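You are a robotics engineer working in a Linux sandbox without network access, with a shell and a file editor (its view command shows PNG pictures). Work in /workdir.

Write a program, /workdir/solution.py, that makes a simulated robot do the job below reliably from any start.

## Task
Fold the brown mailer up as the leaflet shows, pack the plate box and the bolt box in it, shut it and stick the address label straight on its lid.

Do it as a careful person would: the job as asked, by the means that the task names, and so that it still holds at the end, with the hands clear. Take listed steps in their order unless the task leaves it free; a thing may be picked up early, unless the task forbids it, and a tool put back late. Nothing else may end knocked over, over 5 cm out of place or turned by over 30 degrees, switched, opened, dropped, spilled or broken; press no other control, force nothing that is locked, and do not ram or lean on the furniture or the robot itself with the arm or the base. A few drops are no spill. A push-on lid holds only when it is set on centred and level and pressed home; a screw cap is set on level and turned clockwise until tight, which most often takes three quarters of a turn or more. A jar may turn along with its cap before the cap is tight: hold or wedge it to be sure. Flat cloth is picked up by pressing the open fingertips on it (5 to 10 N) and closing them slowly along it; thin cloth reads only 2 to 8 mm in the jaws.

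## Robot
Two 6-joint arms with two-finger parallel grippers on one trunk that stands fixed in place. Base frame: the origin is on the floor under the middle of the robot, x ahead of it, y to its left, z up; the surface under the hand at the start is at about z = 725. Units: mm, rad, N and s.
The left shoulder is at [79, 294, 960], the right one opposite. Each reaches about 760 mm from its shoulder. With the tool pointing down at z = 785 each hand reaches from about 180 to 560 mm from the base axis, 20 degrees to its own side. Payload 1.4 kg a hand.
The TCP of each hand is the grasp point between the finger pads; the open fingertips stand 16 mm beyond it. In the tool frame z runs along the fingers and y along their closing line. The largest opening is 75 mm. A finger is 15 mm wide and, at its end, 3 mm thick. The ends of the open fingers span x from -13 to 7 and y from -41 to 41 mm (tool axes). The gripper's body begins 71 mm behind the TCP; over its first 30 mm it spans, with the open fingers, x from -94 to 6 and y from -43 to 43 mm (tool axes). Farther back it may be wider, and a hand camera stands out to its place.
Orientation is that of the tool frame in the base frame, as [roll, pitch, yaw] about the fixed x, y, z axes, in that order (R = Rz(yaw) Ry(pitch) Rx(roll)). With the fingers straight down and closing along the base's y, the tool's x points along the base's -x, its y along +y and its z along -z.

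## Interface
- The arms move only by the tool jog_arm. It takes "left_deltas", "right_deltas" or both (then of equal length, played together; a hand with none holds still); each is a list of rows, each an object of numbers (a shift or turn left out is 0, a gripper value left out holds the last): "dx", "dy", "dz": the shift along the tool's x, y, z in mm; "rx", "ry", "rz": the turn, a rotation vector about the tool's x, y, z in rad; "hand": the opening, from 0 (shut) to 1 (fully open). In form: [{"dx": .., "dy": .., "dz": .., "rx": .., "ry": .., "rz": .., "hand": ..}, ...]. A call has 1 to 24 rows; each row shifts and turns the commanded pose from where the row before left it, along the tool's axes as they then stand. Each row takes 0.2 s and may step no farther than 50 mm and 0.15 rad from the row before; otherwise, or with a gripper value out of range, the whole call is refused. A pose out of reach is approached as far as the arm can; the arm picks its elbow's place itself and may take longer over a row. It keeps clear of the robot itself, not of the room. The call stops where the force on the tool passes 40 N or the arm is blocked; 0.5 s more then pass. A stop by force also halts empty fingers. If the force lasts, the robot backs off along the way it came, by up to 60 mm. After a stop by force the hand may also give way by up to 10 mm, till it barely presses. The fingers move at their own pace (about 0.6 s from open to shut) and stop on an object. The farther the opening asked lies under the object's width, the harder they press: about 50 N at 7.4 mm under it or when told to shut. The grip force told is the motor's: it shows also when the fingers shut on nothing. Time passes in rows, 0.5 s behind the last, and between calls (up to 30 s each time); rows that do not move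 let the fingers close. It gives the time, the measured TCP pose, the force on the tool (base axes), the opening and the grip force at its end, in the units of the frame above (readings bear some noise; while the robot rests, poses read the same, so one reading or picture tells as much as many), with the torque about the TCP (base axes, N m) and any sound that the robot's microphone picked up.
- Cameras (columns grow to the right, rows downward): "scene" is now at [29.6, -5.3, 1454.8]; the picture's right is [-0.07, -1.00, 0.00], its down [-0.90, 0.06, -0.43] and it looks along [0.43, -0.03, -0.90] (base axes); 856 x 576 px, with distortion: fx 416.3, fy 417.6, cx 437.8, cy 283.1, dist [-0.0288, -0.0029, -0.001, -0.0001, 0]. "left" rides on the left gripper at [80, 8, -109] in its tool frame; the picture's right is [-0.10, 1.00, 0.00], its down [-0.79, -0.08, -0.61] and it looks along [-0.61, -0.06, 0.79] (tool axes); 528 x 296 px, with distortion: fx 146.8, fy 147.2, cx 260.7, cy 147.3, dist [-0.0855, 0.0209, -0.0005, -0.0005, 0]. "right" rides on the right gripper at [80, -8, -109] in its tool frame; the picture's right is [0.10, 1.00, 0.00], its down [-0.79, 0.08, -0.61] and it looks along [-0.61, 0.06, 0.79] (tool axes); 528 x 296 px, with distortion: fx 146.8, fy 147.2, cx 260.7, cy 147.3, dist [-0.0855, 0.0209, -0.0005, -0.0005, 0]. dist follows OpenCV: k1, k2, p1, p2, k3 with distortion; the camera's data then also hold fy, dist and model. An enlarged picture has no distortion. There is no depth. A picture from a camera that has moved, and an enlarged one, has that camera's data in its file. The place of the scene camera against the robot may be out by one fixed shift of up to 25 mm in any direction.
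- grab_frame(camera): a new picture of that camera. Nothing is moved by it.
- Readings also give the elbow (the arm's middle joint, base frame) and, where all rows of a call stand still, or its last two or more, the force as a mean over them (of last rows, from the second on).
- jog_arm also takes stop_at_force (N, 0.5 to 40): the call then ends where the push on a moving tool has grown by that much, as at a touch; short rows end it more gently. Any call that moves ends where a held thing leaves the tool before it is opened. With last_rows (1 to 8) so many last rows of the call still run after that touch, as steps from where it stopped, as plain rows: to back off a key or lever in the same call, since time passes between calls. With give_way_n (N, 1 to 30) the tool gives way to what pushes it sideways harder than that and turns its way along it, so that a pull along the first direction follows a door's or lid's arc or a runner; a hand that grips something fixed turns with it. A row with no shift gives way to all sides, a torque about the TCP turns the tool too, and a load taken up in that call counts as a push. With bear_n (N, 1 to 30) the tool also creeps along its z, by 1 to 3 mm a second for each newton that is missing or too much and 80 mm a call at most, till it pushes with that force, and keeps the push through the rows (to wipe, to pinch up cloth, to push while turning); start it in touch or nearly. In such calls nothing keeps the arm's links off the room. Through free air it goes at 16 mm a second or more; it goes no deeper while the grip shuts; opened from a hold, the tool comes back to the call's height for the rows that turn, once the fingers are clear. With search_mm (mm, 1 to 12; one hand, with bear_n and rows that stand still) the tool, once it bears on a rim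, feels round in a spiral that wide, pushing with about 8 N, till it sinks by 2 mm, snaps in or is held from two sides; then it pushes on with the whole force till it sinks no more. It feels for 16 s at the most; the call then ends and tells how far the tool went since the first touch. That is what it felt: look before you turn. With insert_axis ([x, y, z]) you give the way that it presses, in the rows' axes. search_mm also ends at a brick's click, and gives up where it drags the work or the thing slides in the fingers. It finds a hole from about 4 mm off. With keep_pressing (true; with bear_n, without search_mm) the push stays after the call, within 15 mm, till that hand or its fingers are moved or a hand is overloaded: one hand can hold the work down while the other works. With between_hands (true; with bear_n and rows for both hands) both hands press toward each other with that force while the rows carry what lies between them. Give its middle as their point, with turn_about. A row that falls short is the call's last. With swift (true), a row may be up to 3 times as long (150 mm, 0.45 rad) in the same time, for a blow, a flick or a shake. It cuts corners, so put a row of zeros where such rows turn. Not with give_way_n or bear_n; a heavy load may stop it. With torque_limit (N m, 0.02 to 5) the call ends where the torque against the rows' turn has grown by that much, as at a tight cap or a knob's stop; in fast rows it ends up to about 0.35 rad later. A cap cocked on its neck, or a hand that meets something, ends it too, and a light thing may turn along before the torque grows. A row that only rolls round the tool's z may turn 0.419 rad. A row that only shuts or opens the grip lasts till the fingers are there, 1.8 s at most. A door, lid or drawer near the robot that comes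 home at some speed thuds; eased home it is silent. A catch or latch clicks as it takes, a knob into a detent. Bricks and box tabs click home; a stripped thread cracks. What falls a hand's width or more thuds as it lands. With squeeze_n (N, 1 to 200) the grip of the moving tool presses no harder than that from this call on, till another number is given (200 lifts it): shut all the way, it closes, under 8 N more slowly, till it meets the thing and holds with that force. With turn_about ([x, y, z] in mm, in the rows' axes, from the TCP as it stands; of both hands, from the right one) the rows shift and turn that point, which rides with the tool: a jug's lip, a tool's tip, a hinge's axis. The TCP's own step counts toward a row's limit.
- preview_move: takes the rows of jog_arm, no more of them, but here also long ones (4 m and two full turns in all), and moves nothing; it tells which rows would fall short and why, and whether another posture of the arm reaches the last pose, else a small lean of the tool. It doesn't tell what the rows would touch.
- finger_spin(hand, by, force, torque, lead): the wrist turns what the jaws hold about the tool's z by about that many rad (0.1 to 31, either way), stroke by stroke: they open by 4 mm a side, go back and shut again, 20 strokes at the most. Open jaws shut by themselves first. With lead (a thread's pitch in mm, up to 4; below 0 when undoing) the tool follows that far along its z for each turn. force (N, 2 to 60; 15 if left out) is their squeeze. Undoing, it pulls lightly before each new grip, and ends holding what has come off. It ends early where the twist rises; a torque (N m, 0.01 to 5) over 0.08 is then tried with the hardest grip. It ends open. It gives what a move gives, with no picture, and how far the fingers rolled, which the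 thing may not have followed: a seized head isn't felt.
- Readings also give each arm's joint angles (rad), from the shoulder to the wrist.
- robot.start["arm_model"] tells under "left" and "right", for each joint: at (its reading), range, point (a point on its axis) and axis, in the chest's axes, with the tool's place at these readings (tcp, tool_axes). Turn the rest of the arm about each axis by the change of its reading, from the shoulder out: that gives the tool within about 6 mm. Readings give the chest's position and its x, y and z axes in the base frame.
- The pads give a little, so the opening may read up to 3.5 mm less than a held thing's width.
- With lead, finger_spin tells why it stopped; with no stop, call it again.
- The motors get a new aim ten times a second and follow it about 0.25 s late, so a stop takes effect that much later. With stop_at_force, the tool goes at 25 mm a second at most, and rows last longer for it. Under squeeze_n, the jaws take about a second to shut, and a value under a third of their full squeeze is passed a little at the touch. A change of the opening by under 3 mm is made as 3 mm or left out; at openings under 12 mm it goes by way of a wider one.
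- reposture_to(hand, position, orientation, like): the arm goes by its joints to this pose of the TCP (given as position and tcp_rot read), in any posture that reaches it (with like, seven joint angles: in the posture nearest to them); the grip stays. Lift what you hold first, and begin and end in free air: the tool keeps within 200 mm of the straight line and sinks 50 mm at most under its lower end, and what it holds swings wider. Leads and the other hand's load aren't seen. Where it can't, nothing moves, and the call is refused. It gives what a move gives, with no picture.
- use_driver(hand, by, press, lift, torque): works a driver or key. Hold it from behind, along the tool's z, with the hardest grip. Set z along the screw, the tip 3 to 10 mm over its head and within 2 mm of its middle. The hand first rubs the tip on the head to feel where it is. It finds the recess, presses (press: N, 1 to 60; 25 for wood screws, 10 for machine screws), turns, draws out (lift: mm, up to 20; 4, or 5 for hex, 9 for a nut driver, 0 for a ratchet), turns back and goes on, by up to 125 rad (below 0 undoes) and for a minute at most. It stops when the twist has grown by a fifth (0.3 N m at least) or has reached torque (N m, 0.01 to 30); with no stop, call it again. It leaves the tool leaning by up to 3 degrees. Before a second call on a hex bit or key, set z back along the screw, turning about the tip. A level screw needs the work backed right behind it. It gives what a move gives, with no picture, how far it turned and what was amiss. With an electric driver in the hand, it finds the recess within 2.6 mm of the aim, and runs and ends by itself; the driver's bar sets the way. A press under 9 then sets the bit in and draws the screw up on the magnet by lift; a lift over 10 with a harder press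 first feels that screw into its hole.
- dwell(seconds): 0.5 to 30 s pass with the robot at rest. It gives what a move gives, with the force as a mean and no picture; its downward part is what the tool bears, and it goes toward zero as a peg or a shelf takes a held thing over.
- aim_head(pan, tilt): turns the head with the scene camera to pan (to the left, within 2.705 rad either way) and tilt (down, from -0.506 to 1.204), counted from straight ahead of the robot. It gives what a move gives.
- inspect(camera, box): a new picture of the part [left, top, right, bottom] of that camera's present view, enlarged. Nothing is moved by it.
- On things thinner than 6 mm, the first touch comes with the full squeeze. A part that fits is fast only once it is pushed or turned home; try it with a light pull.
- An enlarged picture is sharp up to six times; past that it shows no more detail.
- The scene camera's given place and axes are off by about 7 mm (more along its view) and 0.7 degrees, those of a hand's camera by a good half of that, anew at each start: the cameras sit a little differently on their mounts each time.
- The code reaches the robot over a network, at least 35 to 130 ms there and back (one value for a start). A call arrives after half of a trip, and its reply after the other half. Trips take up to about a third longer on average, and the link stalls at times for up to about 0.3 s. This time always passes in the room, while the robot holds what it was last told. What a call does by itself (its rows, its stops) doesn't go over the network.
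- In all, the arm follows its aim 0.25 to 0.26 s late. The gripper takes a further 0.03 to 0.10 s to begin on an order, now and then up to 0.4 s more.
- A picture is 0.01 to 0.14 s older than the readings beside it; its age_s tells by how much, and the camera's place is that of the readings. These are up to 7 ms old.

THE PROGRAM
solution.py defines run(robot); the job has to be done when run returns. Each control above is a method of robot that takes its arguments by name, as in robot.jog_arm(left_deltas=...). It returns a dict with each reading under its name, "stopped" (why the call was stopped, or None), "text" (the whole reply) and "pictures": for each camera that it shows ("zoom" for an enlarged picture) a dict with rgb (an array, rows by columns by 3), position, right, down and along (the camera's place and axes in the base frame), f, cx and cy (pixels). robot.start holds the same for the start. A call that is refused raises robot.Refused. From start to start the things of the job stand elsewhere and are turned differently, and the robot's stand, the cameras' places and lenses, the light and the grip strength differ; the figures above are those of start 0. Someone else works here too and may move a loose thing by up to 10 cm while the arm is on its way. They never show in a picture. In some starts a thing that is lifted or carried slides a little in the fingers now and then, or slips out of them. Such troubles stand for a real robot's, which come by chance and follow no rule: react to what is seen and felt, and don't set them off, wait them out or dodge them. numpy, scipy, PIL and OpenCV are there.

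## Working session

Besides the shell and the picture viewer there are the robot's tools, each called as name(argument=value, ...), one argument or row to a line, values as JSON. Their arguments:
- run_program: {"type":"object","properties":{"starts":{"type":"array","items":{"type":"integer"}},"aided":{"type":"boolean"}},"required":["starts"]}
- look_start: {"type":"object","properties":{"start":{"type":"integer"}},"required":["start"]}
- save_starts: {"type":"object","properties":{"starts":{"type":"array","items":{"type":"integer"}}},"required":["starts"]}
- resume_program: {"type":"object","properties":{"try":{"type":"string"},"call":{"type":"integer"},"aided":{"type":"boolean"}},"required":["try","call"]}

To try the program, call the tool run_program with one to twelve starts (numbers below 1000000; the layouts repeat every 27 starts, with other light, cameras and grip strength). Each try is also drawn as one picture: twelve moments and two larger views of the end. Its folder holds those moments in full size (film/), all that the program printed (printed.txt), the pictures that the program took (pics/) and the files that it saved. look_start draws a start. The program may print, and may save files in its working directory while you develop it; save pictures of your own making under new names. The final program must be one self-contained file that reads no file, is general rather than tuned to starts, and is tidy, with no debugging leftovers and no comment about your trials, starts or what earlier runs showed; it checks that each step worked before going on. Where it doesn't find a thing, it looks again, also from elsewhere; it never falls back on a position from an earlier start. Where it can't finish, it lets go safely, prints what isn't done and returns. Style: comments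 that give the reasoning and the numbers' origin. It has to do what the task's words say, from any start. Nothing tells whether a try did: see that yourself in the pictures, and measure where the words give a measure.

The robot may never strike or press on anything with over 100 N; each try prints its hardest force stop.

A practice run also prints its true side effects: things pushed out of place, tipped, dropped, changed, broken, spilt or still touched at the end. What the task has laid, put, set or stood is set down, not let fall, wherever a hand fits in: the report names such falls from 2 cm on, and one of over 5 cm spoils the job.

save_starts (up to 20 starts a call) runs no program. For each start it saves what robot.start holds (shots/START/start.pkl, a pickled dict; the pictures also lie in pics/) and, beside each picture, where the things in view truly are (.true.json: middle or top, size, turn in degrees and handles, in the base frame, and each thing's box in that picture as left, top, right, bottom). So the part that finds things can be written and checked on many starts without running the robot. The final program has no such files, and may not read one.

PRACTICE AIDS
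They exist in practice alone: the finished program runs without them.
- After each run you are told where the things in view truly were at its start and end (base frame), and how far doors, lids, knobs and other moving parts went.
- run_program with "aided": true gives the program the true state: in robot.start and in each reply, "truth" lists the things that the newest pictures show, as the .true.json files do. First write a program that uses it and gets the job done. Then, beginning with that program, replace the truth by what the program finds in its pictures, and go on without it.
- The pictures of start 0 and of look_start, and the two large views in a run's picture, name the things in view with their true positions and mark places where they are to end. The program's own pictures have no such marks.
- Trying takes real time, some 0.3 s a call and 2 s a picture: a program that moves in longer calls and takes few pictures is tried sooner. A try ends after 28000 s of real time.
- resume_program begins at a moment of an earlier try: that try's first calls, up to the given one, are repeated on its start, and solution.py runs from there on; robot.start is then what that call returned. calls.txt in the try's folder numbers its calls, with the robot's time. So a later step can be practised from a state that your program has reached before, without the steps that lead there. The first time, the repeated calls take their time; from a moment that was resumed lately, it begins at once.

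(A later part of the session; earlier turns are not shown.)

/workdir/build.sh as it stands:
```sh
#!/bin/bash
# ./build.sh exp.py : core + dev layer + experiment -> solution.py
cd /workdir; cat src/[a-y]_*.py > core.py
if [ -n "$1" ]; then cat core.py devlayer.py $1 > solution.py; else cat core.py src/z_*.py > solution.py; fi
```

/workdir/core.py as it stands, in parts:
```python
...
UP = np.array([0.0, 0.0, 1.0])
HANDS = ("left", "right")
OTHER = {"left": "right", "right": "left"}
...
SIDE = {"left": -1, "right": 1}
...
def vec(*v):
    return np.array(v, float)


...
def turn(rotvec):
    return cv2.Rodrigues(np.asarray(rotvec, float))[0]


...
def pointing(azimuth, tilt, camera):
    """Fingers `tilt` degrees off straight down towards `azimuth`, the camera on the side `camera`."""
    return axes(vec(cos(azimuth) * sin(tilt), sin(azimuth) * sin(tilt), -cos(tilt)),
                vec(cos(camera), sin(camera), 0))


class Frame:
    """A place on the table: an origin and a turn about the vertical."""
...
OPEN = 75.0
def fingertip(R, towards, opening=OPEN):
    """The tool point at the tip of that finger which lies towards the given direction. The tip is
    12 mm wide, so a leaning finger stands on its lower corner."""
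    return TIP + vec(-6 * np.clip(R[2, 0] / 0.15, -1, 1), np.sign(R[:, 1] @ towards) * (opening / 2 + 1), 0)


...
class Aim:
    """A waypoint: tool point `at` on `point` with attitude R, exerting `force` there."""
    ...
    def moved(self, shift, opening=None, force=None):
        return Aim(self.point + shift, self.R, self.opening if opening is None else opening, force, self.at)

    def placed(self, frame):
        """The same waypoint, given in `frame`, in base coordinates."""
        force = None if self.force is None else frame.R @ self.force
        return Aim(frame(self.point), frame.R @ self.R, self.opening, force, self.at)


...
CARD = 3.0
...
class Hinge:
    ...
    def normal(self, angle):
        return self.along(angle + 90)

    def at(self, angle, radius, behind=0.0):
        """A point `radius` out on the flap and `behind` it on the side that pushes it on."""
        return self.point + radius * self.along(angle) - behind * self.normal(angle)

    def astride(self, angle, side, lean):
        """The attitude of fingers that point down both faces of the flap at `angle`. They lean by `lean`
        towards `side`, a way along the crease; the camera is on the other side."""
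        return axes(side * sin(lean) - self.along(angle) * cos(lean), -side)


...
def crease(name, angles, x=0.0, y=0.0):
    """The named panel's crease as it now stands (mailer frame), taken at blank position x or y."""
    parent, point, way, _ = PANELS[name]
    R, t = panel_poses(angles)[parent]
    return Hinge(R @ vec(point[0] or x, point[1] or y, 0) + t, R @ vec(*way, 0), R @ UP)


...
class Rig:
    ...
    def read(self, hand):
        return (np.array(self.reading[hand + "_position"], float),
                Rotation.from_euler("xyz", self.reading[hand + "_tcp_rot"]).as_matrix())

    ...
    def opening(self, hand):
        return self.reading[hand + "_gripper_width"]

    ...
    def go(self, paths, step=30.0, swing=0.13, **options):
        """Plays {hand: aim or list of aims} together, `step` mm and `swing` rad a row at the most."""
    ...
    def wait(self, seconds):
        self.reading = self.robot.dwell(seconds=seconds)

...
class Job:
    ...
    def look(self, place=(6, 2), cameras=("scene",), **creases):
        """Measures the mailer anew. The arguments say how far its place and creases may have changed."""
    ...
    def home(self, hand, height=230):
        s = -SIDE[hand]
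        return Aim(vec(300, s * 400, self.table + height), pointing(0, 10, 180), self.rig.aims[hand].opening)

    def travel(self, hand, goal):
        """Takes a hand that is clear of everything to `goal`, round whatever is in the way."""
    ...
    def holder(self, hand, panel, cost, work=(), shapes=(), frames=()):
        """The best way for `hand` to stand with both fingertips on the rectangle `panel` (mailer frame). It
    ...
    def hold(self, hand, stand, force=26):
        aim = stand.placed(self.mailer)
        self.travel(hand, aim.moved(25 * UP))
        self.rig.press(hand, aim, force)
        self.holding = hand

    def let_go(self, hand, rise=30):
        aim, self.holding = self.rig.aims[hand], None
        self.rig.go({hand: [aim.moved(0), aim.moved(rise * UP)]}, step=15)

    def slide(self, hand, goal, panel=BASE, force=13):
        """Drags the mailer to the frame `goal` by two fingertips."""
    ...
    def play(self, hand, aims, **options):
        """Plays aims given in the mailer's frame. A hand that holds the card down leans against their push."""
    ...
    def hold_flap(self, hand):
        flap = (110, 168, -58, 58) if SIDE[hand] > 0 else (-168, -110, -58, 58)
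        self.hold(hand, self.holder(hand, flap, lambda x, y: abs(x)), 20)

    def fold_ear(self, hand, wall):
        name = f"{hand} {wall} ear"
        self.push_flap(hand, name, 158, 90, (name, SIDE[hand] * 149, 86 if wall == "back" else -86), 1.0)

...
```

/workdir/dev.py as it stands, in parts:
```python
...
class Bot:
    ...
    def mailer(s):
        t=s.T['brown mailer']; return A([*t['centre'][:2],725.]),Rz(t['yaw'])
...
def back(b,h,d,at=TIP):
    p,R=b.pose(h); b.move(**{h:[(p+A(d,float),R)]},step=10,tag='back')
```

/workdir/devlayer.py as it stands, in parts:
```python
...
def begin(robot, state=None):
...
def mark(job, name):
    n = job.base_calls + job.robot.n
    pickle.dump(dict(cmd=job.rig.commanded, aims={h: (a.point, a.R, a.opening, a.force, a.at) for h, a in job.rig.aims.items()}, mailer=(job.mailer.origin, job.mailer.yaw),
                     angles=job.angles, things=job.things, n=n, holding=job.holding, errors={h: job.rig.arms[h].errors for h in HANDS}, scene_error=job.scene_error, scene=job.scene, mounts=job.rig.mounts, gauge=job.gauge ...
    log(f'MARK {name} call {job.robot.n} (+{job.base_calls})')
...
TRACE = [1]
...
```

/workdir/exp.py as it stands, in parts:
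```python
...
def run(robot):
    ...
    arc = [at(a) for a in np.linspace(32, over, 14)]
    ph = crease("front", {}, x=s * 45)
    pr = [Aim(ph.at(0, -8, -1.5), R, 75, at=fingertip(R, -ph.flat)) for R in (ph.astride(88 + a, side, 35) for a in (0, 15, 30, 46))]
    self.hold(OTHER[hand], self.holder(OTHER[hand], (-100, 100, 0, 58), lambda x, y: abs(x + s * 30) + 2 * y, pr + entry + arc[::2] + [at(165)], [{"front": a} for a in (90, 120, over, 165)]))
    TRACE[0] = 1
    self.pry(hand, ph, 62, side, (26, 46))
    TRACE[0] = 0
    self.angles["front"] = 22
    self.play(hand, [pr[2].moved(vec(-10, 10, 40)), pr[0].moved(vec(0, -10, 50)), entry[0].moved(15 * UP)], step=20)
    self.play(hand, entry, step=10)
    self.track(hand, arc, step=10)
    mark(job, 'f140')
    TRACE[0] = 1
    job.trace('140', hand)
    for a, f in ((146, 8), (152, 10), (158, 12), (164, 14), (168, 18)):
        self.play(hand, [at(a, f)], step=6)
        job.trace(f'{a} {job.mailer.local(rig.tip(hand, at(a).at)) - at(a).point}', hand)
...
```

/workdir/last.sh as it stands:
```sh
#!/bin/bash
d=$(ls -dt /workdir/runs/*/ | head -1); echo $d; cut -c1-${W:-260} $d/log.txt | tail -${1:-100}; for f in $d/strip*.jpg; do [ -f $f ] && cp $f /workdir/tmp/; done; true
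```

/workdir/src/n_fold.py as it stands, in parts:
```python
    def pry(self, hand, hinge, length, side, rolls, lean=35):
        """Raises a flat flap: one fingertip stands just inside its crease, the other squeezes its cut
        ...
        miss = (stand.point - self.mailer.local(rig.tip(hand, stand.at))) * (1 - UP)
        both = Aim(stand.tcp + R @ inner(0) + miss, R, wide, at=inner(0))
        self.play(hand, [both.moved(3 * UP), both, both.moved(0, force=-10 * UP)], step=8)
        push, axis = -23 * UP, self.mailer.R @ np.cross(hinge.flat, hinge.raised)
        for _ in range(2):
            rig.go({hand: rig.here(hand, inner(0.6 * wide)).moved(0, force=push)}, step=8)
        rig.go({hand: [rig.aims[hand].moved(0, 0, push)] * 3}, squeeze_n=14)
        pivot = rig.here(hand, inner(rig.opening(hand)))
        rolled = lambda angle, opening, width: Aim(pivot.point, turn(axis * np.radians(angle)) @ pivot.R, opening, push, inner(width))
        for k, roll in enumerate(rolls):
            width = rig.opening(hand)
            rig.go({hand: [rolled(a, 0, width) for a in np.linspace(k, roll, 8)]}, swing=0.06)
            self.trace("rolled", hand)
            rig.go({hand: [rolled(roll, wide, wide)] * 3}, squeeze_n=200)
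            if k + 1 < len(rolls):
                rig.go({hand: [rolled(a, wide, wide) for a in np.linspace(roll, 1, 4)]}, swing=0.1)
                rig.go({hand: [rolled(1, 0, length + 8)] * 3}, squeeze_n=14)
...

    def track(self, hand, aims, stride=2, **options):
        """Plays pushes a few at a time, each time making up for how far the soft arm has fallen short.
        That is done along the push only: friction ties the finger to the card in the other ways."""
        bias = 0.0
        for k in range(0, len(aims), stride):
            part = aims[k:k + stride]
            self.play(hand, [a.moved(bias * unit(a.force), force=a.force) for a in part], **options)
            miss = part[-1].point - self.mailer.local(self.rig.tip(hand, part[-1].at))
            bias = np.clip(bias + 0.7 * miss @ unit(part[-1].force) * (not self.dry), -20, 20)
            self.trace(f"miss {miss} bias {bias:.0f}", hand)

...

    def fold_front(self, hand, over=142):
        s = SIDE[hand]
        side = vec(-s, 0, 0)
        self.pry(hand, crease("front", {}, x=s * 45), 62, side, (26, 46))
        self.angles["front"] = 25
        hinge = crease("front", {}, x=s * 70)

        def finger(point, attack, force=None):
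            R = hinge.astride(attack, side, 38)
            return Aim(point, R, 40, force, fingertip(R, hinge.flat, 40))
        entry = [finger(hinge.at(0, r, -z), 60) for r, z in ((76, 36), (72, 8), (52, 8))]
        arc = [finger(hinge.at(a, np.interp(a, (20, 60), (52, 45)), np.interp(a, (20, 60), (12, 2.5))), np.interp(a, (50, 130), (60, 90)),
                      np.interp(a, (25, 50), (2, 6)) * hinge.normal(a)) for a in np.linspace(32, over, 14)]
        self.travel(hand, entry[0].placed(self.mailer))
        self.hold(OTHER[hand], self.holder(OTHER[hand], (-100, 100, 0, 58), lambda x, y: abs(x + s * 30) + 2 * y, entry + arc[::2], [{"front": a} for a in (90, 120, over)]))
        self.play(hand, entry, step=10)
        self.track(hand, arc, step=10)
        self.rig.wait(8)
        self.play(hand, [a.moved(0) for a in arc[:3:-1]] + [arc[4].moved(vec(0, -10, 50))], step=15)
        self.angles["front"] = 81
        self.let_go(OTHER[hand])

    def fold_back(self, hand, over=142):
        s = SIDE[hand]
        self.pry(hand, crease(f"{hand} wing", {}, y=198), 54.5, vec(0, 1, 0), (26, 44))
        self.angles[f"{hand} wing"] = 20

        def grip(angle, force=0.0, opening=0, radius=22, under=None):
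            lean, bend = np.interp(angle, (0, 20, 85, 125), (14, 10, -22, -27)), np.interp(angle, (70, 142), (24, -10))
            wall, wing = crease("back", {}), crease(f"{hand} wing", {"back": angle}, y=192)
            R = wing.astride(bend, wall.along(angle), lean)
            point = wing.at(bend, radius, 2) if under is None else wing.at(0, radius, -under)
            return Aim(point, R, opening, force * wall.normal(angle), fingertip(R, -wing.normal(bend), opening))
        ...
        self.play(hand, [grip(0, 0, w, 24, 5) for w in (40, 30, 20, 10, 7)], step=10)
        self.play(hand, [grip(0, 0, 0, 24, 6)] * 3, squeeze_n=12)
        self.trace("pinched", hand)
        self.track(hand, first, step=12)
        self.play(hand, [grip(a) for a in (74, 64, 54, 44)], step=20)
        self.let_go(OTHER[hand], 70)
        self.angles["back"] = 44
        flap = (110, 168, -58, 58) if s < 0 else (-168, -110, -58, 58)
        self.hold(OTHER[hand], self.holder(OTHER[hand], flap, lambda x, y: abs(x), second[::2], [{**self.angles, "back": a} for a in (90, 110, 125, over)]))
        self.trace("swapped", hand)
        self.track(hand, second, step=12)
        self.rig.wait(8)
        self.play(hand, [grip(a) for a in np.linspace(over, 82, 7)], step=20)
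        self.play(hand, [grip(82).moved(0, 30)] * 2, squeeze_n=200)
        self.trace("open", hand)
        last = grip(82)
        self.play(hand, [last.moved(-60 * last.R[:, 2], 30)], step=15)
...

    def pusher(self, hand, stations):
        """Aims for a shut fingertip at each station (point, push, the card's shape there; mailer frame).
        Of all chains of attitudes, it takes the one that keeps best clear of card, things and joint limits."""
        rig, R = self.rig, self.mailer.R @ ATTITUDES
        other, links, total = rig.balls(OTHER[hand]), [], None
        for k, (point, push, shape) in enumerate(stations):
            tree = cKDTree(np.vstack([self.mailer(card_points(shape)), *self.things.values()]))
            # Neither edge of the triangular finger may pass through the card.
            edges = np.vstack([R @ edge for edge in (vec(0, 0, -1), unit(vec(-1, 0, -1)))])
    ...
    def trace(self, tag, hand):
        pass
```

```bash
cd /workdir && python3 -c "
import cv2,numpy as np,glob
im=cv2.imread('runs/068_start10/strip0.jpg')
fs=sorted(glob.glob('runs/068_start10/film/*.png'))
a=cv2.resize(cv2.imread(fs[-1])[60:330,120:520],(480,323))
cv2.imwrite('tmp/a.jpg',np.hstack([im[:323,960:],im[323:,:480],a]))"
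```

```text
(no output)
```

View /workdir/tmp/a.jpg

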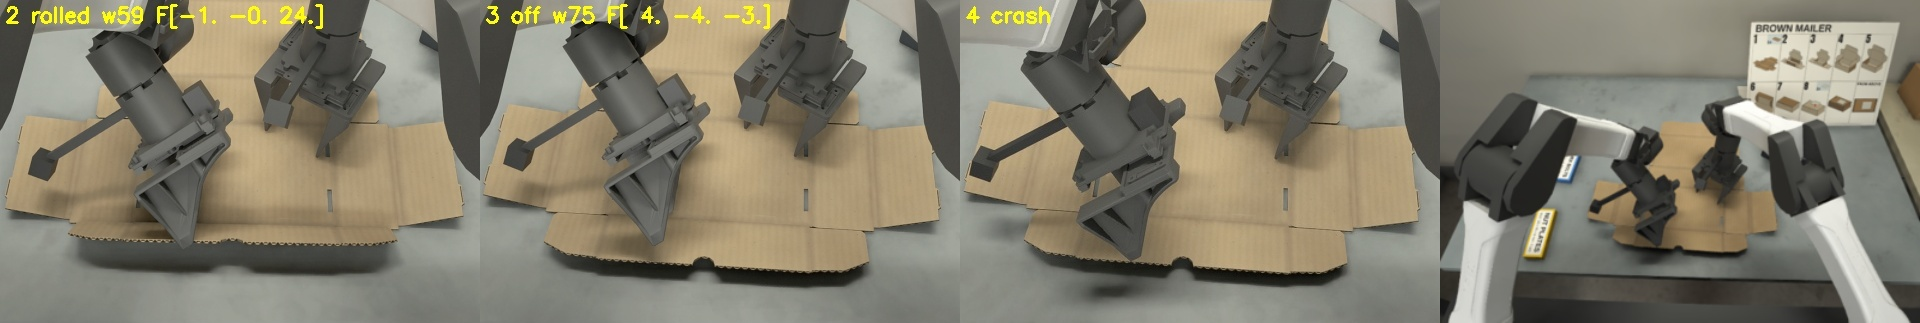

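```bash
cd /workdir && python3 - <<'EOF'
s=open('src/n_fold.py').read()
a=s.index("        rolled = lambda angle"); b=s.index("    def track")
s=s[:a]+'''
        def rolled(angle, opening, width, share=1.0):
            # The squeeze draws the inner fingertip towards the crease, where it would catch: pull against that.
            force = share * push - 4 * min(angle / 25, 1) * self.mailer.R @ hinge.flat
            return Aim(pivot.point, turn(axis * np.radians(angle)) @ pivot.R, opening, force, inner(width))
        for k, roll in enumerate(rolls):
            if k:
                rig.go({hand: [rolled(1, 0, length + 8)] * 3}, squeeze_n=14)
            width = rig.opening(hand)
            rig.go({hand: [rolled(a, 0, width) for a in np.linspace(k, roll, 8)]}, swing=0.06)
            self.trace("rolled", hand)
            rig.go({hand: [rolled(roll, wide, wide)] * 3}, squeeze_n=200)
            rig.go({hand: [rolled(a, wide, wide, 1 if k + 1 < len(rolls) else 0.4) for a in np.linspace(roll, 1, 4)]}, swing=0.1)
        last = rig.aims[hand]
        rig.go({hand: [last.moved(0), last.moved(45 * UP)]}, step=12)
        self.trace("off", hand)

'''+s[b:]
open('src/n_fold.py','w').write(s)
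EOF
sed -i 's/\[pr\[2\].moved(vec(-10, 10, 40)), pr\[0\].moved(vec(0, -10, 50)), /[/' exp.py; ./build.sh exp.py && python3 dry.py 10 'WARN|holder|attempt [0-9][0-9]|NEAR|pusher'
```

```text
   holder right free 5 at [61. 34.  3.] z [ -1.  -2. -10.] x [-5. -8.  2.]
WARN travel:939 right margin 0.15 cmd 0.03 gap 361
WARN hold:990 right margin 0.17 cmd 0.05 gap 367
NEAR pry:1036 left front 5 [-45. -68.   2.]
NEAR pry:1036 left front 5 [-45. -68.   2.]
WARN pry:1051 left margin 0.56 cmd -0.08 gap 46
WARN pry:1046 left margin 0.57 cmd -0.05 gap 141
WARN run:1439 left margin -0.00 cmd -0.02 gap 115
WARN run:1440 left margin -0.00 cmd -0.02 gap 96
dry ok 32 calls 87 s; cpu 1.8
```

resume_program(
  try="057_start10",
  call=108,
  aided=true,
)

```text
start 10: the program ran to its end; ended at 269 s after 47 calls; force stops 0; side effects: kit box is still touched; picture: runs/069_start10/film.png
truly, at the start (base frame, mm): brown mailer middle [394.0, 21.0, 726.0], turned -90.0 degrees; plate box middle [336.0, 366.0, 735.0], turned -179.0 degrees; brown mailer inside top [398.0, 21.0, 728.0], turned -90.0 degrees; bolt box middle [536.0, 351.0, 734.0], turned 176.0 degrees; address label middle [570.0, -256.0, 800.0], turned -124.0 degrees; brown mailer left inner wall middle [394.0, 230.0, 726.0], turned to 0.0 degrees (shut 90.0, open 0.0); brown mailer left wall top middle [394.0, 196.0, 726.0], turned to 0.0 degrees (shut 90.0, open 0.0); brown mailer left outer wall middle [394.0, 161.0, 726.0], turned to 0.0 degrees (shut 90.0, open 0.0); brown mailer right front ear middle [302.0, -111.0, 726.0], turned to -0.0 degrees (shut 90.0, open 0.0); brown mailer front wall middle [301.0, 21.0, 726.0], turned to 0.0 degrees (shut 90.0, open 0.0); brown mailer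 left front ear middle [302.0, 153.0, 726.0], turned to -0.0 degrees (shut 90.0, open 0.0); brown mailer left back ear middle [486.0, 153.0, 726.0], turned to 0.0 degrees (shut 90.0, open 0.0); brown mailer right outer wall middle [394.0, -119.0, 726.0], turned to 0.0 degrees (shut 90.0, open 0.0); brown mailer right wall top middle [393.0, -154.0, 726.0], turned to 0.0 degrees (shut 90.0, open 0.0); brown mailer right inner wall middle [393.0, -188.0, 726.0], turned to 0.0 degrees (shut 90.0, open 0.0); brown mailer right back ear middle [485.0, -112.0, 726.0], turned to 0.0 degrees (shut 90.0, open 0.0)
truly, at the end (base frame, mm): brown mailer middle [418.0, 17.0, 726.0], turned -91.0 degrees; plate box middle [336.0, 366.0, 735.0], turned -179.0 degrees; brown mailer inside top [422.0, 17.0, 728.0], turned -91.0 degrees; bolt box middle [536.0, 351.0, 734.0], turned 176.0 degrees; address label middle [570.0, -256.0, 800.0], turned -124.0 degrees; brown mailer back wall middle [511.0, 15.0, 726.0], turned to 0.0 degrees (shut 90.0, open 0.0); brown mailer right back ear middle [508.0, -117.0, 727.0], turned to 0.0 degrees (shut 90.0, open 0.0); brown mailer right outer wall middle [416.0, -123.0, 727.0], turned to 0.0 degrees (shut 90.0, open 0.0); brown mailer left front ear middle [342.0, 143.0, 758.0], turned to -43.1 degrees (shut 90.0, open 0.0); brown mailer front wall middle [359.0, 17.0, 758.0], turned to 95.7 degrees (shut 90.0, open 0.0); brown mailer right wall top middle [415.0, -158.0, 727.0], turned to -0.2 degrees (shut 90.0, open 0.0); brown mailer right front ear middle [339.0, -107.0, 758.0], turned to -43.1 degrees (shut 90.0, open 0.0); brown mailer right inner wall middle [415.0, -190.0, 737.0], turned to 20.7 degrees (shut 90.0, open 0.0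); brown mailer right lid wing middle [602.0, -106.0, 727.0], turned to 0.0 degrees (shut 90.0, open 0.0); brown mailer left outer wall middle [420.0, 157.0, 727.0], turned to -0.0 degrees (shut 90.0, open 0.0); brown mailer lid middle [602.0, 14.0, 726.0], turned to -0.0 degrees (shut 90.0, open 0.0)
truly, parts that move: brown mailer left inner wall turns from 90 (shut) to 0 (open) degrees: 0 at the start, 0 to 16 on the way, 16 at the end; brown mailer left wall top turns from 90 (shut) to 0 (open) degrees: 0 at the start, 0 to 0.1 on the way, 0.1 at the end; brown mailer left outer wall turns from 90 (shut) to 0 (open) degrees: 0 at the start, 0 to 0 on the way, -0 at the end; brown mailer right front ear turns from 90 (shut) to 0 (open) degrees: -0 at the start, -76.2 to -0 on the way, -43.1 at the end; brown mailer front wall turns from 90 (shut) to 0 (open) degrees: 0 at the start, 0 to 160.4 on the way, 95.7 at the end; brown mailer left front ear turns from 90 (shut) to 0 (open) degrees: -0 at the start, -76.2 to -0 on the way, -43.1 at the end; brown mailer left back ear turns from 90 (shut) to 0 (open) degrees: 0 at the start, 0 to 0 on the way, 0 at the end; brown mailer right outer wall turns from 90 (shut) to 0 (open) degrees: 0 at the start, 0 to 0 on the way, 0 at the end
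```

```bash
cd /workdir && W=200 ./last.sh 40 | grep -v travel
```

```text
/workdir/runs/069_start10/
   holder right free 5 at [61. 34.  3.] z [ -1.  -2. -10.] x [-5. -8.  2.]
SNAP 0 217s rolled w66 F[ 1. -5. 24.]: Rinner=21 front=28 | [415.0, 15.0, 726.0] yaw -90 tilt 0
SNAP 1 225s rolled w59 F[ 0. -8. 24.]: Rinner=21 front=54 | [415.0, 15.0, 726.0] yaw -90 tilt 0
SNAP 2 231s off w75 F[ 1.  0. -2.]: Rinner=21 front=23 | [415.0, 15.0, 726.0] yaw -90 tilt 0
MARK f140 call 30 (+108)
SNAP 3 245s 140 w40 F[ 2. -5.  3.]: Linner=16 front=131 | [418.0, 17.0, 726.0] yaw -91 tilt 0
SNAP 4 246s 146 [-4.  1.  2.] w40 F[-2. -5.  8.]: Lfe=-6 Linner=16 Rfe=-6 front=138 | [418.0, 17.0, 726.0] yaw -91 tilt 0
SNAP 5 247s 152 [-4.  1.  3.] w40 F[-1. -6. 11.]: Lfe=-14 Linner=16 Rfe=-14 front=142 | [418.0, 17.0, 726.0] yaw -91 tilt 0
SNAP 6 249s 158 [-4. -0.  4.] w40 F[-2. -6. 14.]: Lfe=-23 Linner=16 Rfe=-23 front=145 | [418.0, 17.0, 726.0] yaw -91 tilt 0
SNAP 7 250s 164 [-3. -1.  6.] w40 F[-2. -5. 16.]: Lfe=-33 Linner=16 Rfe=-33 front=148 | [418.0, 17.0, 726.0] yaw -91 tilt 0
SNAP 8 252s 168 [-4.  1.  0.] w40 F[ 0. -4. 16.]: Lfe=-74 Linner=16 Rfe=-74 front=160 | [418.0, 17.0, 726.0] yaw -91 tilt 0
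SNAP 9 261s waited w40 F[-1. -4. 17.]: Lfe=-76 Linner=16 Rfe=-76 front=160 | [418.0, 17.0, 726.0] yaw -91 tilt 0
SNAP 10 265s released w40 F[ 0.  1. -1.]: Lfe=-43 Rfe=-43 Rinner=21 front=96 | [418.0, 17.0, 726.0] yaw -91 tilt 0
SNAP 11 269s released w40 F[ 1. -0.  0.]: Lfe=-43 Rfe=-43 Rinner=21 front=96 | [418.0, 17.0, 726.0] yaw -91 tilt 0
```

```bash
cd /workdir
python3 - <<'EOF'
s=open('src/n_fold.py').read()
a=s.index("    def fold_front"); b=s.index("    def fold_back")
s=s[:a]+'''    def fold_front(self, hand, over=166):
        s = SIDE[hand]
        side, start, hinge = vec(-s, 0, 0), crease("front", {}, x=s * 45), crease("front", {}, x=s * 70)

        def finger(point, attack, force=None):
            R = hinge.astride(attack, side, 38)
            return Aim(point, R, 40, force, fingertip(R, hinge.flat, 40))
        prying = [Aim(start.at(0, -8), R, OPEN, at=fingertip(R, -start.flat)) for R in (start.astride(88 + a, side, 35) for a in (0, 15, 30, 46))]
        entry = [finger(hinge.at(0, r, -z), 60) for r, z in ((76, 50), (76, 36), (72, 8), (52, 8))]
        arc = [finger(hinge.at(a, np.interp(a, (20, 60), (52, 45)), np.interp(a, (20, 60), (12, 2.5))), np.interp(a, (50, 130), (60, 90)),
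                      np.interp(a, (25, 50, 135, 160), (2, 6, 6, 18)) * hinge.normal(a)) for a in np.linspace(32, over, 18)]
        self.hold(OTHER[hand], self.holder(OTHER[hand], (-100, 100, 0, 58), lambda x, y: abs(x + s * 30) + 2 * y, prying + entry + arc[::2], [{"front": a} for a in (90, 120, over)]))
        self.pry(hand, start, 62, side, (26, 44))
        self.play(hand, entry, step=10)
        self.track(hand, arc[:14], step=10)
        self.play(hand, arc[14:], step=8)
        self.rig.wait(8)
        self.trace("over", hand)
        self.play(hand, [a.moved(0) for a in arc[:5:-1]] + [arc[6].moved(vec(0, -10, 50))], step=15)
        self.angles.update({"front": 95, "left front ear": -40, "right front ear": -40})
        self.let_go(OTHER[hand])

'''+s[b:]
a=s.index("        self.hold(OTHER[hand], self.holder(OTHER[hand], flap, lambda x, y: abs(x), second"); b=s.index("    def pusher")
s=s[:a]+'''        stand = self.holder(OTHER[hand], flap, lambda x, y: abs(x), second[::2], [{**self.angles, "back": a} for a in (90, 110, 125, over)])
        self.hold(OTHER[hand], stand)
        self.trace("swapped", hand)
        self.track(hand, second, step=12)
        self.play(hand, [grip(over).moved(0, force=-3.5 * UP)])
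        self.angles["back"] = over
        self.let_go(OTHER[hand])
        self.trace("alone", hand)
        wall, R = crease("back", {}, x=-s * 50), pointing(0, 0, 90 - 90 * -s)
        press = lambda angle, force: Aim(wall.at(angle, 50, CARD / 2), R, 0, -force * UP).placed(self.mailer)
        self.travel(OTHER[hand], press(over - 6, 0).moved(30 * UP))
        for angle, force in ((over - 3, 3), (over, 8), (144, 14), (148, 19), (153, 22), (158, 22)):
            self.rig.go({OTHER[hand]: press(angle, force), hand: grip(min(angle, 148)).placed(self.mailer)}, step=8)
            self.trace(f"press {angle}", OTHER[hand])
        self.rig.wait(8)
        self.rig.go({OTHER[hand]: [press(150, 5), press(over, 0), press(over - 6, 0).moved(30 * UP)],
                     hand: [grip(a).moved(0, force=-3 * UP).placed(self.mailer) for a in (146, over)]}, step=10)
        self.trace("pressed", hand)
        self.hold(OTHER[hand], stand)
        self.play(hand, [grip(a) for a in np.linspace(over, 92, 7)], step=20)
        self.play(hand, [grip(92).moved(0, 30)] * 2, squeeze_n=200)
        self.trace("open", hand)
        last = grip(92)
        self.play(hand, [last.moved(-60 * last.R[:, 2], 30)], step=15)
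        self.angles.update({"back": 92, "left back ear": -35, "right back ear": -35})
        self.let_go(OTHER[hand])

'''+s[b:]
s=s.replace("def fold_back(self, hand, over=142)","def fold_back(self, hand, over=138)")
open('src/n_fold.py','w').write(s)
EOF
cat > exp.py <<'EOF'
@guarded
def run(robot):
    job = begin(robot, '/workdir/runs/057_start10/pried.pkl'); rig = job.rig; TRACE[0] = 0
    ears = lambda w: {f'{h}_{w}_ear': 15 for h in HANDS}
    job.fold_front('left'); home(job); job.look(front=8, **ears('front'))
    mark(job, 'front')
    job.slide('right', Frame(vec(379, 21, 725), -90)); home(job); job.look(place=(10, 3))
    mark(job, 'slid')
    TRACE[0] = 1
    job.fold_back('left'); home(job); job.look(back=8, lid=8, left_wing=15, front=5, **ears('back'))
    mark(job, 'back')
EOF
./build.sh exp.py && python3 dry.py 10 'WARN|holder|attempt [0-9][0-9]|NEAR|pusher' | uniq | cut -c1-150 | head -50
```

```text
   holder right free 5 at [61. 34.  3.] z [ -1.  -2. -10.] x [-5. -8.  2.]
WARN travel:939 right margin 0.15 cmd 0.03 gap 361
WARN hold:990 right margin 0.17 cmd 0.05 gap 367
NEAR pry:1036 left front 5 [-45. -68.   2.]
WARN pry:1051 left margin 0.56 cmd -0.08 gap 46
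WARN pry:1046 left margin 0.57 cmd -0.05 gap 141
WARN fold_front:1084 left margin -0.00 cmd -0.02 gap 96
WARN let_go:995 right margin 0.14 cmd 0.03 gap 75
   holder right free 62 at [ 7. 34.  3.] z [ -0.  -0. -10.] x [-5. -9.  0.]
WARN travel:939 right margin 0.17 cmd 0.07 gap 311
   holder right free 12 at [ -7. -25.   3.] z [  0.   2. -10.] x [ -0. -10.  -2.]
   holder right free 6 at [154. -19.   3.] z [-4.  0. -9.] x [-9.  0.  4.]
NEAR hold:990 right right inner 6 [154. -19.   3.]
NEAR let_go:995 right right inner 6 [154. -19.   3.]
   travel right attempt 12 free 13 need 13
WARN fold_back:1131 left margin 0.07 cmd 0.05 gap 99
WARN fold_back:1134 left margin 0.09 cmd 0.07 gap 99
WARN travel:939 right margin 0.03 cmd -0.00 gap 99
NEAR hold:990 right right inner 6 [154. -19.   3.]
NEAR let_go:995 right right inner 6 [154. -19.   3.]
dry ok 97 calls 273 s; cpu 6.0
```

resume_program(
  try="057_start10",
  call=108,
  aided=true,
)

```text
start 10: the program ran to its end; ended at 448 s after 130 calls; force stops 0; side effects: none; picture: runs/070_start10/film.png
truly, at the start (base frame, mm): brown mailer middle [394.0, 21.0, 726.0], turned -90.0 degrees; plate box middle [336.0, 366.0, 735.0], turned -179.0 degrees; brown mailer inside top [398.0, 21.0, 728.0], turned -90.0 degrees; bolt box middle [536.0, 351.0, 734.0], turned 176.0 degrees; address label middle [570.0, -256.0, 800.0], turned -124.0 degrees; brown mailer left inner wall middle [394.0, 230.0, 726.0], turned to 0.0 degrees (shut 90.0, open 0.0); brown mailer left wall top middle [394.0, 196.0, 726.0], turned to 0.0 degrees (shut 90.0, open 0.0); brown mailer left outer wall middle [394.0, 161.0, 726.0], turned to 0.0 degrees (shut 90.0, open 0.0); brown mailer right front ear middle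 [302.0, -111.0, 726.0], turned to -0.0 degrees (shut 90.0, open 0.0); brown mailer front wall middle [301.0, 21.0, 726.0], turned to 0.0 degrees (shut 90.0, open 0.0); brown mailer left front ear middle [302.0, 153.0, 726.0], turned to -0.0 degrees (shut 90.0, open 0.0); brown mailer left back ear middle [486.0, 153.0, 726.0], turned to 0.0 degrees (shut 90.0, open 0.0); brown mailer right outer wall middle [394.0, -119.0, 726.0], turned to 0.0 degrees (shut 90.0, open 0.0); brown mailer right wall top middle [393.0, -154.0, 726.0], turned to 0.0 degrees (shut 90.0, open 0.0); brown mailer right inner wall middle [393.0, -188.0, 726.0], turned to 0.0 degrees (shut 90.0, open 0.0); brown mailer right back ear middle [485.0, -112.0, 726.0], turned to 0.0 degrees (shut 90.0, open 0.0)
truly, at the end (base frame, mm): brown mailer middle [376.0, 27.0, 726.0], turned -103.0 degrees; plate box middle [336.0, 366.0, 735.0], turned -179.0 degrees; brown mailer inside top [380.0, 26.0, 728.0], turned -103.0 degrees; bolt box middle [536.0, 351.0, 734.0], turned 176.0 degrees; address label middle [570.0, -256.0, 800.0], turned -124.0 degrees; brown mailer left inner wall middle [421.0, 230.0, 735.0], turned to 15.9 degrees (shut 90.0, open 0.0); brown mailer left front ear middle [328.0, 166.0, 758.0], turned to -42.5 degrees (shut 90.0, open 0.0); brown mailer right inner wall middle [330.0, -175.0, 738.0], turned to 20.7 degrees (shut 90.0, open 0.0); brown mailer left wall top middle [414.0, 197.0, 727.0], turned to 0.1 degrees (shut 90.0, open 0.0); brown mailer left lid wing middle [474.0, 128.0, 850.0], turned to 6.7 degrees (shut 90.0, open 0.0); brown mailer right lid wing middle [411.0, -99.0, 851.0], turned to 38.1 degrees (shut 90.0, open 0.0); brown mailer left outer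 wall middle [407.0, 163.0, 727.0], turned to 0.1 degrees (shut 90.0, open 0.0); brown mailer right wall top middle [337.0, -144.0, 727.0], turned to 0.6 degrees (shut 90.0, open 0.0); brown mailer left back ear middle [469.0, 142.0, 756.0], turned to -1.3 degrees (shut 90.0, open 0.0); brown mailer right back ear middle [410.0, -117.0, 756.0], turned to 0.2 degrees (shut 90.0, open 0.0); brown mailer right outer wall middle [345.0, -110.0, 727.0], turned to 0.0 degrees (shut 90.0, open 0.0)
truly, parts that move: brown mailer left inner wall turns from 90 (shut) to 0 (open) degrees: 0 at the start, 0 to 16 on the way, 15.9 at the end; brown mailer left wall top turns from 90 (shut) to 0 (open) degrees: 0 at the start, 0 to 0.1 on the way, 0.1 at the end; brown mailer left outer wall turns from 90 (shut) to 0 (open) degrees: 0 at the start, 0 to 0.1 on the way, 0.1 at the end; brown mailer right front ear turns from 90 (shut) to 0 (open) degrees: -0 at the start, -75.8 to -0 on the way, -42.5 at the end; brown mailer front wall turns from 90 (shut) to 0 (open) degrees: 0 at the start, 0 to 160.3 on the way, 94.6 at the end; brown mailer left front ear turns from 90 (shut) to 0 (open) degrees: -0 at the start, -75.8 to -0 on the way, -42.5 at the end; brown mailer left back ear turns from 90 (shut) to 0 (open) degrees: 0 at the start, -12.4 to 0.1 on the way, -1.3 at the end; brown mailer right outer wall turns from 90 (shut) to 0 (open) degrees: 0 at the start, -0.1 to 2 on the way, 0 at the end
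```

```bash
cd /workdir && W=200 ./last.sh 60 | grep -v travel
```

```text
/workdir/runs/070_start10/
   holder right free 5 at [61. 34.  3.] z [ -1.  -2. -10.] x [-5. -8.  2.]
   look share 0.90 moved [-1.  4.] -1.5 front=95~0.4 left front ear=-41~1.3 left top=7~1.3 left inner=9~1.4 right front ear=-43~1.3 right top=9~1.3 right inner=11~1.4
      true Lfe=-43 Linner=16 Rfe=-43 Rinner=21 | err [-5.  6.] 0.5 at [418.0, 17.0, 726.0]
MARK front call 32 (+108)
   holder right free 62 at [ 7. 34.  3.] z [ -0.  -0. -10.] x [-5. -9.  0.]
   look share 0.91 moved [1. 7.] -1.2 front=95~0.4 left front ear=-41~1.0 left top=7~1.4 left inner=9~1.4 right front ear=-43~1.0 right top=9~1.3 right inner=11~1.4
      true Lfe=-43 Linner=16 Rfe=-43 Rinner=21 | err [-5.  5.] 0.8 at [391.0, 15.0, 727.0]
MARK slid call 41 (+108)
SNAP 2 308s rolled w60 F[-4.  1. 23.]: Lfe=-43 Linner=16 Lwing=29 | [391.0, 16.0, 727.0] yaw -92 tilt 0
SNAP 3 316s rolled w50 F[-4.  2. 23.]: Lfe=-43 Linner=16 Lwing=51 | [391.0, 16.0, 727.0] yaw -92 tilt 0
SNAP 4 322s off w69 F[-1. -1. -2.]: Lfe=-42 Linner=16 Lwing=18 front=95 | [391.0, 15.0, 727.0] yaw -92 tilt 0
   holder right free 12 at [ -7. -25.   3.] z [  0.   2. -10.] x [ -0. -10.  -2.]
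SNAP 5 340s entered w50 F[-1.  2. -2.]: Lfe=-42 Lwing=18 Rfe=-43 front=95 | [391.0, 15.0, 726.0] yaw -92 tilt 0
SNAP 6 344s pinched w2 F[ 0.  0. -0.]: Lfe=-42 Lwing=24 Rfe=-43 back=2 front=95 | [391.0, 15.0, 726.0] yaw -92 tilt 0
SNAP 7 346s miss [ 1. -0.  4.] bias 3 w2 F[ 1.  3. -2.]: Lfe=-42 Lwing=25 Rfe=-43 back=8 front=95 | [391.0, 15.0, 726.0] yaw -92 tilt 0
SNAP 8 347s miss [1. 0. 4.] bias 5 w2 F[ 1.  4. -4.]: Lfe=-42 Lwing=26 Rfe=-43 back=22 front=95 lid=4 | [391.0, 15.0, 726.0] yaw -92 tilt 0
SNAP 9 349s miss [2. 3. 3.] bias 5 w3 F[ 0.  5. -5.]: Lfe=-42 Lwing=26 Rfe=-43 back=39 front=95 lid=5 | [391.0, 15.0, 726.0] yaw -92 tilt 0
SNAP 10 350s miss [3. 4. 3.] bias 4 w3 F[-0.  4. -1.]: Lfe=-42 Lwing=25 Rfe=-43 back=56 front=95 lid=4 | [391.0, 15.0, 726.0] yaw -92 tilt 0
SNAP 11 352s miss [5. 4. 4.] bias 2 w3 F[-1.  5. -4.]: Lfe=-42 Lwing=23 Rfe=-43 back=72 front=95 lid=4 | [391.0, 15.0, 726.0] yaw -92 tilt 0
SNAP 12 353s miss [6. 2. 5.] bias 1 w3 F[-2.  3. -1.]: Lfe=-42 Lwing=19 Rfe=-43 back=80 front=95 lid=4 | [391.0, 15.0, 726.0] yaw -92 tilt 0
   holder right free 6 at [154. -19.   3.] z [-4.  0. -9.] x [-9.  0.  4.]
SNAP 13 370s swapped w3 F[-0. -2.  0.]: Lwing=25 Rfe=-42 Rinner=21 back=41 front=95 lid=2 | [391.0, 15.0, 727.0] yaw -91 tilt 0
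SNAP 14 371s miss [-1. -0. -1.] bias -0 w3 F[-0.  0.  0.]: Lwing=23 Rfe=-42 Rinner=21 Router=2 back=50 front=95 lid=2 | [391.0, 15.0, 730.0] yaw -91 tilt 2
SNAP 15 373s miss [-1.  0. -3.] bias -1 w3 F[ 1.  4. -2.]: Lwing=22 Rfe=-42 Rinner=21 Router=2 lid=3 | [391.0, 15.0, 730.0] yaw -91 tilt 2
SNAP 16 375s miss [ 0.  0. -3.] bias -1 w3 F[-1.  3. -1.]: Lwing=16 Rfe=-42 Rinner=21 Router=2 lid=4 | [391.0, 15.0, 730.0] yaw -91 tilt 2
SNAP 17 376s miss [ 2. -0. -1.] bias -1 w3 F[-3.  3.  1.]: Lwing=10 Rfe=-42 Rinner=21 lid=4 | [391.0, 15.0, 729.0] yaw -91 tilt 2
SNAP 18 378s miss [ 4. -0.  0.] bias -1 w3 F[-4.  1.  2.]: Lfe=-42 Lwing=2 Rfe=-42 Rinner=21 | [391.0, 15.0, 729.0] yaw -91 tilt 1
SNAP 19 380s miss [ 6. -1.  0.] bias -0 w3 F[-4.  1.  2.]: Lfe=-42 Lwing=-6 Rfe=-42 Rinner=21 | [391.0, 15.0, 728.0] yaw -91 tilt 1
SNAP 20 383s alone w3 F[-3. -0.  3.]: Lfe=-42 Lwing=-7 Rfe=-42 Rinner=21 | [391.0, 14.0, 726.0] yaw -92 tilt 0
SNAP 21 396s press 135 w0 F[-0.  3.  2.]: Lfe=-42 Lwing=-6 back=132 front=95 lid=3 | [385.0, 9.0, 726.0] yaw -93 tilt 0
SNAP 22 397s press 138 w0 F[ 2. -1.  3.]: Lfe=-42 Lwing=-6 back=134 front=95 lid=3 | [381.0, 8.0, 726.0] yaw -93 tilt 0
SNAP 23 399s press 144 w0 F[ 0.  1. 10.]: Lbe=-2 Lfe=-42 Linner=16 Lwing=-8 Rbe=-2 back=137 front=95 lid=6 | [380.0, 8.0, 726.0] yaw -94 tilt 0
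SNAP 24 400s press 148 w0 F[-1.  2. 14.]: Lbe=-6 Lfe=-42 Linner=16 Lwing=-8 Rbe=-6 back=139 front=95 lid=8 | [380.0, 8.0, 726.0] yaw -94 tilt 0
SNAP 25 401s press 153 w0 F[ 0.  2. 18.]: Lbe=-8 Lfe=-42 Linner=16 Lwing=-8 Rbe=-8 back=140 front=95 lid=7 | [380.0, 8.0, 726.0] yaw -94 tilt 0
SNAP 26 402s press 158 w0 F[ 0.  4. 20.]: Lbe=-10 Lfe=-42 Linner=16 Lwing=-8 Rbe=-10 back=141 front=95 lid=6 | [380.0, 8.0, 726.0] yaw -94 tilt 0
SNAP 27 415s pressed w3 F[ 1. -2.  2.]: Lbe=-3 Lfe=-42 Linner=16 Lwing=-5 Rbe=-3 back=136 front=95 lid=2 | [376.0, 4.0, 726.0] yaw -95 tilt 0
SNAP 28 433s open w30 F[ 1. -1.  1.]: Lwing=7 Rbe=10 Rfe=-42 Rinner=21 Rwing=70 | [381.0, 5.0, 726.0] yaw -97 tilt 0
   look share 0.74 moved [-12. -15.] -10.8 front=94~0.4 back=84~1.5 left front ear=-41~1.0 left wing=16~8.2 left top=7~1.4 left inner=9~1.4 right front ear=-43~0.9 right back ear=-45~1.3 right top=9~1
      true Lfe=-42 Linner=16 Lwing=7 Rinner=21 Rwing=38 | err [-5.  5.] 1.0 at [376.0, 27.0, 726.0]
MARK back call 130 (+108)
```

```bash
cd /workdir && cat > exp.py <<'EOF'
@guarded
def run(robot):
    job = begin(robot, '/workdir/runs/070_start10/back.pkl'); rig = job.rig; TRACE[0] = 0
    ears = lambda w: {f'{h}_{w}_ear': 15 for h in HANDS}
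    job.angles.update({'left back ear': 0, 'right back ear': 0, 'right wing': 38, 'left wing': 7})
    job.slide('left', Frame(vec(385, 21, 725), -87)); home(job); job.look(place=(10, 5))
    for hand in HANDS:
        job.hold_flap(OTHER[hand])
        for wall in ('back', 'front'): job.fold_ear(hand, wall)
        job.let_go(OTHER[hand]); home(job)
        job.look(front=8, back=8, lid=4, **{f'{hand}_{w}_ear': 15 for w in ('front', 'back')})
    mark(job, 'ears')
EOF
./build.sh exp.py && python3 dry.py 10 'WARN|holder|attempt [0-9][0-9]|NEAR|pusher' | uniq | cut -c1-200 | head -50
```

```text
   holder left free 14 at [ -7. -25.   3.] z [  0.   2. -10.] x [ -0. -10.  -2.]
WARN travel:939 left margin 0.04 cmd 0.09 gap 303
WARN travel:939 left margin 0.08 cmd 0.13 gap 291
   holder right free 22 at [136. -19.   3.] z [ -2.   0. -10.] x [-10.   0.   2.]
   pusher cost 30 20/39/-46 0/39/-47 0/39/-47 0/39/-47 20/39/-46 40/39/-42 40/39/-42 40/39/-42 40/39/-42 49/52/-35 49/52/-35 49/52/-35 49/52/-35 49/52/-35
   pusher cost 212 0/0/-180 103/13/-177 103/13/-177 55/26/173 55/26/173 55/26/173 20/39/175 20/39/-160 16/52/-133 16/52/-110 33/52/-94 33/52/-77 33/52/-63 33/52/-63 16/52/-67 16/52/-67 16/52/-67
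NEAR track:1062 left left front ear 5 [-149.  -59.   25.]
NEAR track:1062 left left front ear 4 [-148.  -50.   25.]
NEAR push_flap:1194 left left front ear 4 [-148.  -50.   25.]
NEAR push_flap:1194 left left front ear 5 [-149.  -59.   25.]
   holder left free 19 at [-160.  -19.    3.] z [  0.   0. -10.] x [10.  0.  0.]
   pusher cost 153 180/39/-47 -160/39/-46 -164/52/-54 180/52/-70 164/52/-87 147/52/-103 131/52/-120 115/52/-136 98/52/-136 82/52/-129 82/52/-98 82/52/-98 82/52/-98 82/52/-98
   pusher cost 154 103/13/-17 111/26/-7 111/26/-7 111/26/-7 120/39/-13 140/39/-15 140/39/-40 147/52/-63 147/52/-86 147/52/-103 147/52/-117 140/39/-122 140/39/-138 160/39/-134 160/39/-134 180/39/-133 1
NEAR track:1062 right right front ear 6 [149. -61.  25.]
NEAR push_flap:1194 right right front ear 6 [149. -61.  25.]
dry ok 58 calls 230 s; cpu 7.6
```

resume_program(
  try="070_start10",
  call=238,
  aided=true,
)

```text
start 10: the program ran to its end; ended at 633 s after 66 calls; force stops 0; side effects: none; picture: runs/071_start10/film.png
truly, at the start (base frame, mm): brown mailer middle [394.0, 21.0, 726.0], turned -90.0 degrees; plate box middle [336.0, 366.0, 735.0], turned -179.0 degrees; brown mailer inside top [398.0, 21.0, 728.0], turned -90.0 degrees; bolt box middle [536.0, 351.0, 734.0], turned 176.0 degrees; address label middle [570.0, -256.0, 800.0], turned -124.0 degrees; brown mailer left inner wall middle [394.0, 230.0, 726.0], turned to 0.0 degrees (shut 90.0, open 0.0); brown mailer left wall top middle [394.0, 196.0, 726.0], turned to 0.0 degrees (shut 90.0, open 0.0); brown mailer left outer wall middle [394.0, 161.0, 726.0], turned to 0.0 degrees (shut 90.0, open 0.0); brown mailer right front ear middle [302.0, -111.0, 726.0], turned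 to -0.0 degrees (shut 90.0, open 0.0); brown mailer front wall middle [301.0, 21.0, 726.0], turned to 0.0 degrees (shut 90.0, open 0.0); brown mailer left front ear middle [302.0, 153.0, 726.0], turned to -0.0 degrees (shut 90.0, open 0.0); brown mailer left back ear middle [486.0, 153.0, 726.0], turned to 0.0 degrees (shut 90.0, open 0.0); brown mailer right outer wall middle [394.0, -119.0, 726.0], turned to 0.0 degrees (shut 90.0, open 0.0); brown mailer right wall top middle [393.0, -154.0, 726.0], turned to 0.0 degrees (shut 90.0, open 0.0); brown mailer right inner wall middle [393.0, -188.0, 726.0], turned to 0.0 degrees (shut 90.0, open 0.0); brown mailer right back ear middle [485.0, -112.0, 726.0], turned to 0.0 degrees (shut 90.0, open 0.0)
truly, at the end (base frame, mm): brown mailer middle [387.0, 13.0, 727.0], turned -98.0 degrees; plate box middle [336.0, 366.0, 735.0], turned -179.0 degrees; brown mailer inside top [391.0, 13.0, 728.0], turned -98.0 degrees; bolt box middle [536.0, 351.0, 734.0], turned 176.0 degrees; address label middle [570.0, -256.0, 800.0], turned -124.0 degrees; brown mailer left inner wall middle [417.0, 219.0, 735.0], turned to 15.9 degrees (shut 90.0, open 0.0); brown mailer right inner wall middle [358.0, -192.0, 738.0], turned to 20.6 degrees (shut 90.0, open 0.0); brown mailer left wall top middle [413.0, 186.0, 727.0], turned to 0.2 degrees (shut 90.0, open 0.0); brown mailer left front ear middle [367.0, 123.0, 758.0], turned to 87.5 degrees (shut 90.0, open 0.0); brown mailer right wall top middle [362.0, -160.0, 727.0], turned to 0.5 degrees (shut 90.0, open 0.0); brown mailer right lid wing middle [465.0, -115.0, 847.0], turned to 37.9 degrees (shut 90.0, open 0.0); brown mailer left outer wall middle [408.0, 152.0,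 726.0], turned to -0.0 degrees (shut 90.0, open 0.0); brown mailer left lid wing middle [509.0, 117.0, 842.0], turned to 6.6 degrees (shut 90.0, open 0.0); brown mailer right outer wall middle [367.0, -125.0, 726.0], turned to -0.0 degrees (shut 90.0, open 0.0); brown mailer left back ear middle [449.0, 109.0, 765.0], turned to 91.8 degrees (shut 90.0, open 0.0); brown mailer right front ear middle [337.0, -86.0, 758.0], turned to 89.5 degrees (shut 90.0, open 0.0)
truly, parts that move: brown mailer left inner wall turns from 90 (shut) to 0 (open) degrees: 0 at the start, 0 to 16 on the way, 15.9 at the end; brown mailer left wall top turns from 90 (shut) to 0 (open) degrees: 0 at the start, 0 to 0.2 on the way, 0.2 at the end; brown mailer left outer wall turns from 90 (shut) to 0 (open) degrees: 0 at the start, -0.6 to 1 on the way, -0 at the end; brown mailer right front ear turns from 90 (shut) to 0 (open) degrees: -0 at the start, -75.8 to 153 on the way, 89.5 at the end; brown mailer front wall turns from 90 (shut) to 0 (open) degrees: 0 at the start, 0 to 160.3 on the way, 86.9 at the end; brown mailer left front ear turns from 90 (shut) to 0 (open) degrees: -0 at the start, -75.8 to 149.8 on the way, 87.5 at the end; brown mailer left back ear turns from 90 (shut) to 0 (open) degrees: 0 at the start, -12.4 to 157 on the way, 91.8 at the end; brown mailer right outer wall turns from 90 (shut) to 0 (open) degrees: 0 at the start, -0.1 to 2 on the way, -0 at the end
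```

```bash
cd /workdir && W=260 ./last.sh 60 | grep -v -E 'travel|pusher'
```

```text
/workdir/runs/071_start10/
   holder left free 14 at [ -7. -25.   3.] z [  0.   2. -10.] x [ -0. -10.  -2.]
   look share 0.80 moved [ 2. -1.] -10.1 front=94~0.4 back=81~0.5 left front ear=-41~1.0 left wing=7~1.1 left top=7~1.4 left inner=9~1.4 right front ear=-43~0.9 right wing=38~1.0 right top=9~1.3 right inner=11~1.4
      true Lfe=-42 Linner=16 Lwing=7 Rfe=-42 Rinner=21 Rwing=38 | err [-5.  5.] 0.9 at [389.0, 14.0, 726.0]
   holder right free 16 at [134. -23.   3.] z [  2.   1. -10.] x [-8. -5. -2.]
   look share 0.80 moved [ 0. -0.] -0.1 front=87~0.4 back=70~0.8 left front ear=87~0.6 left back ear=92~0.7 left wing=7~1.3 left top=7~1.3 left inner=9~1.4 right front ear=-42~0.9 right wing=39~1.0 right top=9~1.3 right inner=12~1.4
      true Lfe=88 Linner=16 Lwing=7 Rfe=-42 Rinner=21 Rwing=38 | err [-5.  5.] 0.8 at [389.0, 14.0, 727.0]
   holder left free 31 at [-142.  -19.    3.] z [  0.   0. -10.] x [10.  0.  0.]
   look share 0.83 moved [ 1. -2.] -0.5 front=87~0.4 back=69~0.9 left front ear=87~0.6 left back ear=92~0.6 left wing=7~1.3 left top=7~1.3 left inner=9~1.4 right front ear=90~15.0 right back ear=90~15.0 right wing=39~1.0 right top=9~1.3 right inner=12~1.3
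      true Lbe=92 Lfe=88 Linner=16 Lwing=7 Rfe=90 Rinner=21 Rwing=38 | err [-5.  6.] 0.4 at [387.0, 13.0, 727.0]
MARK ears call 66 (+238)
```

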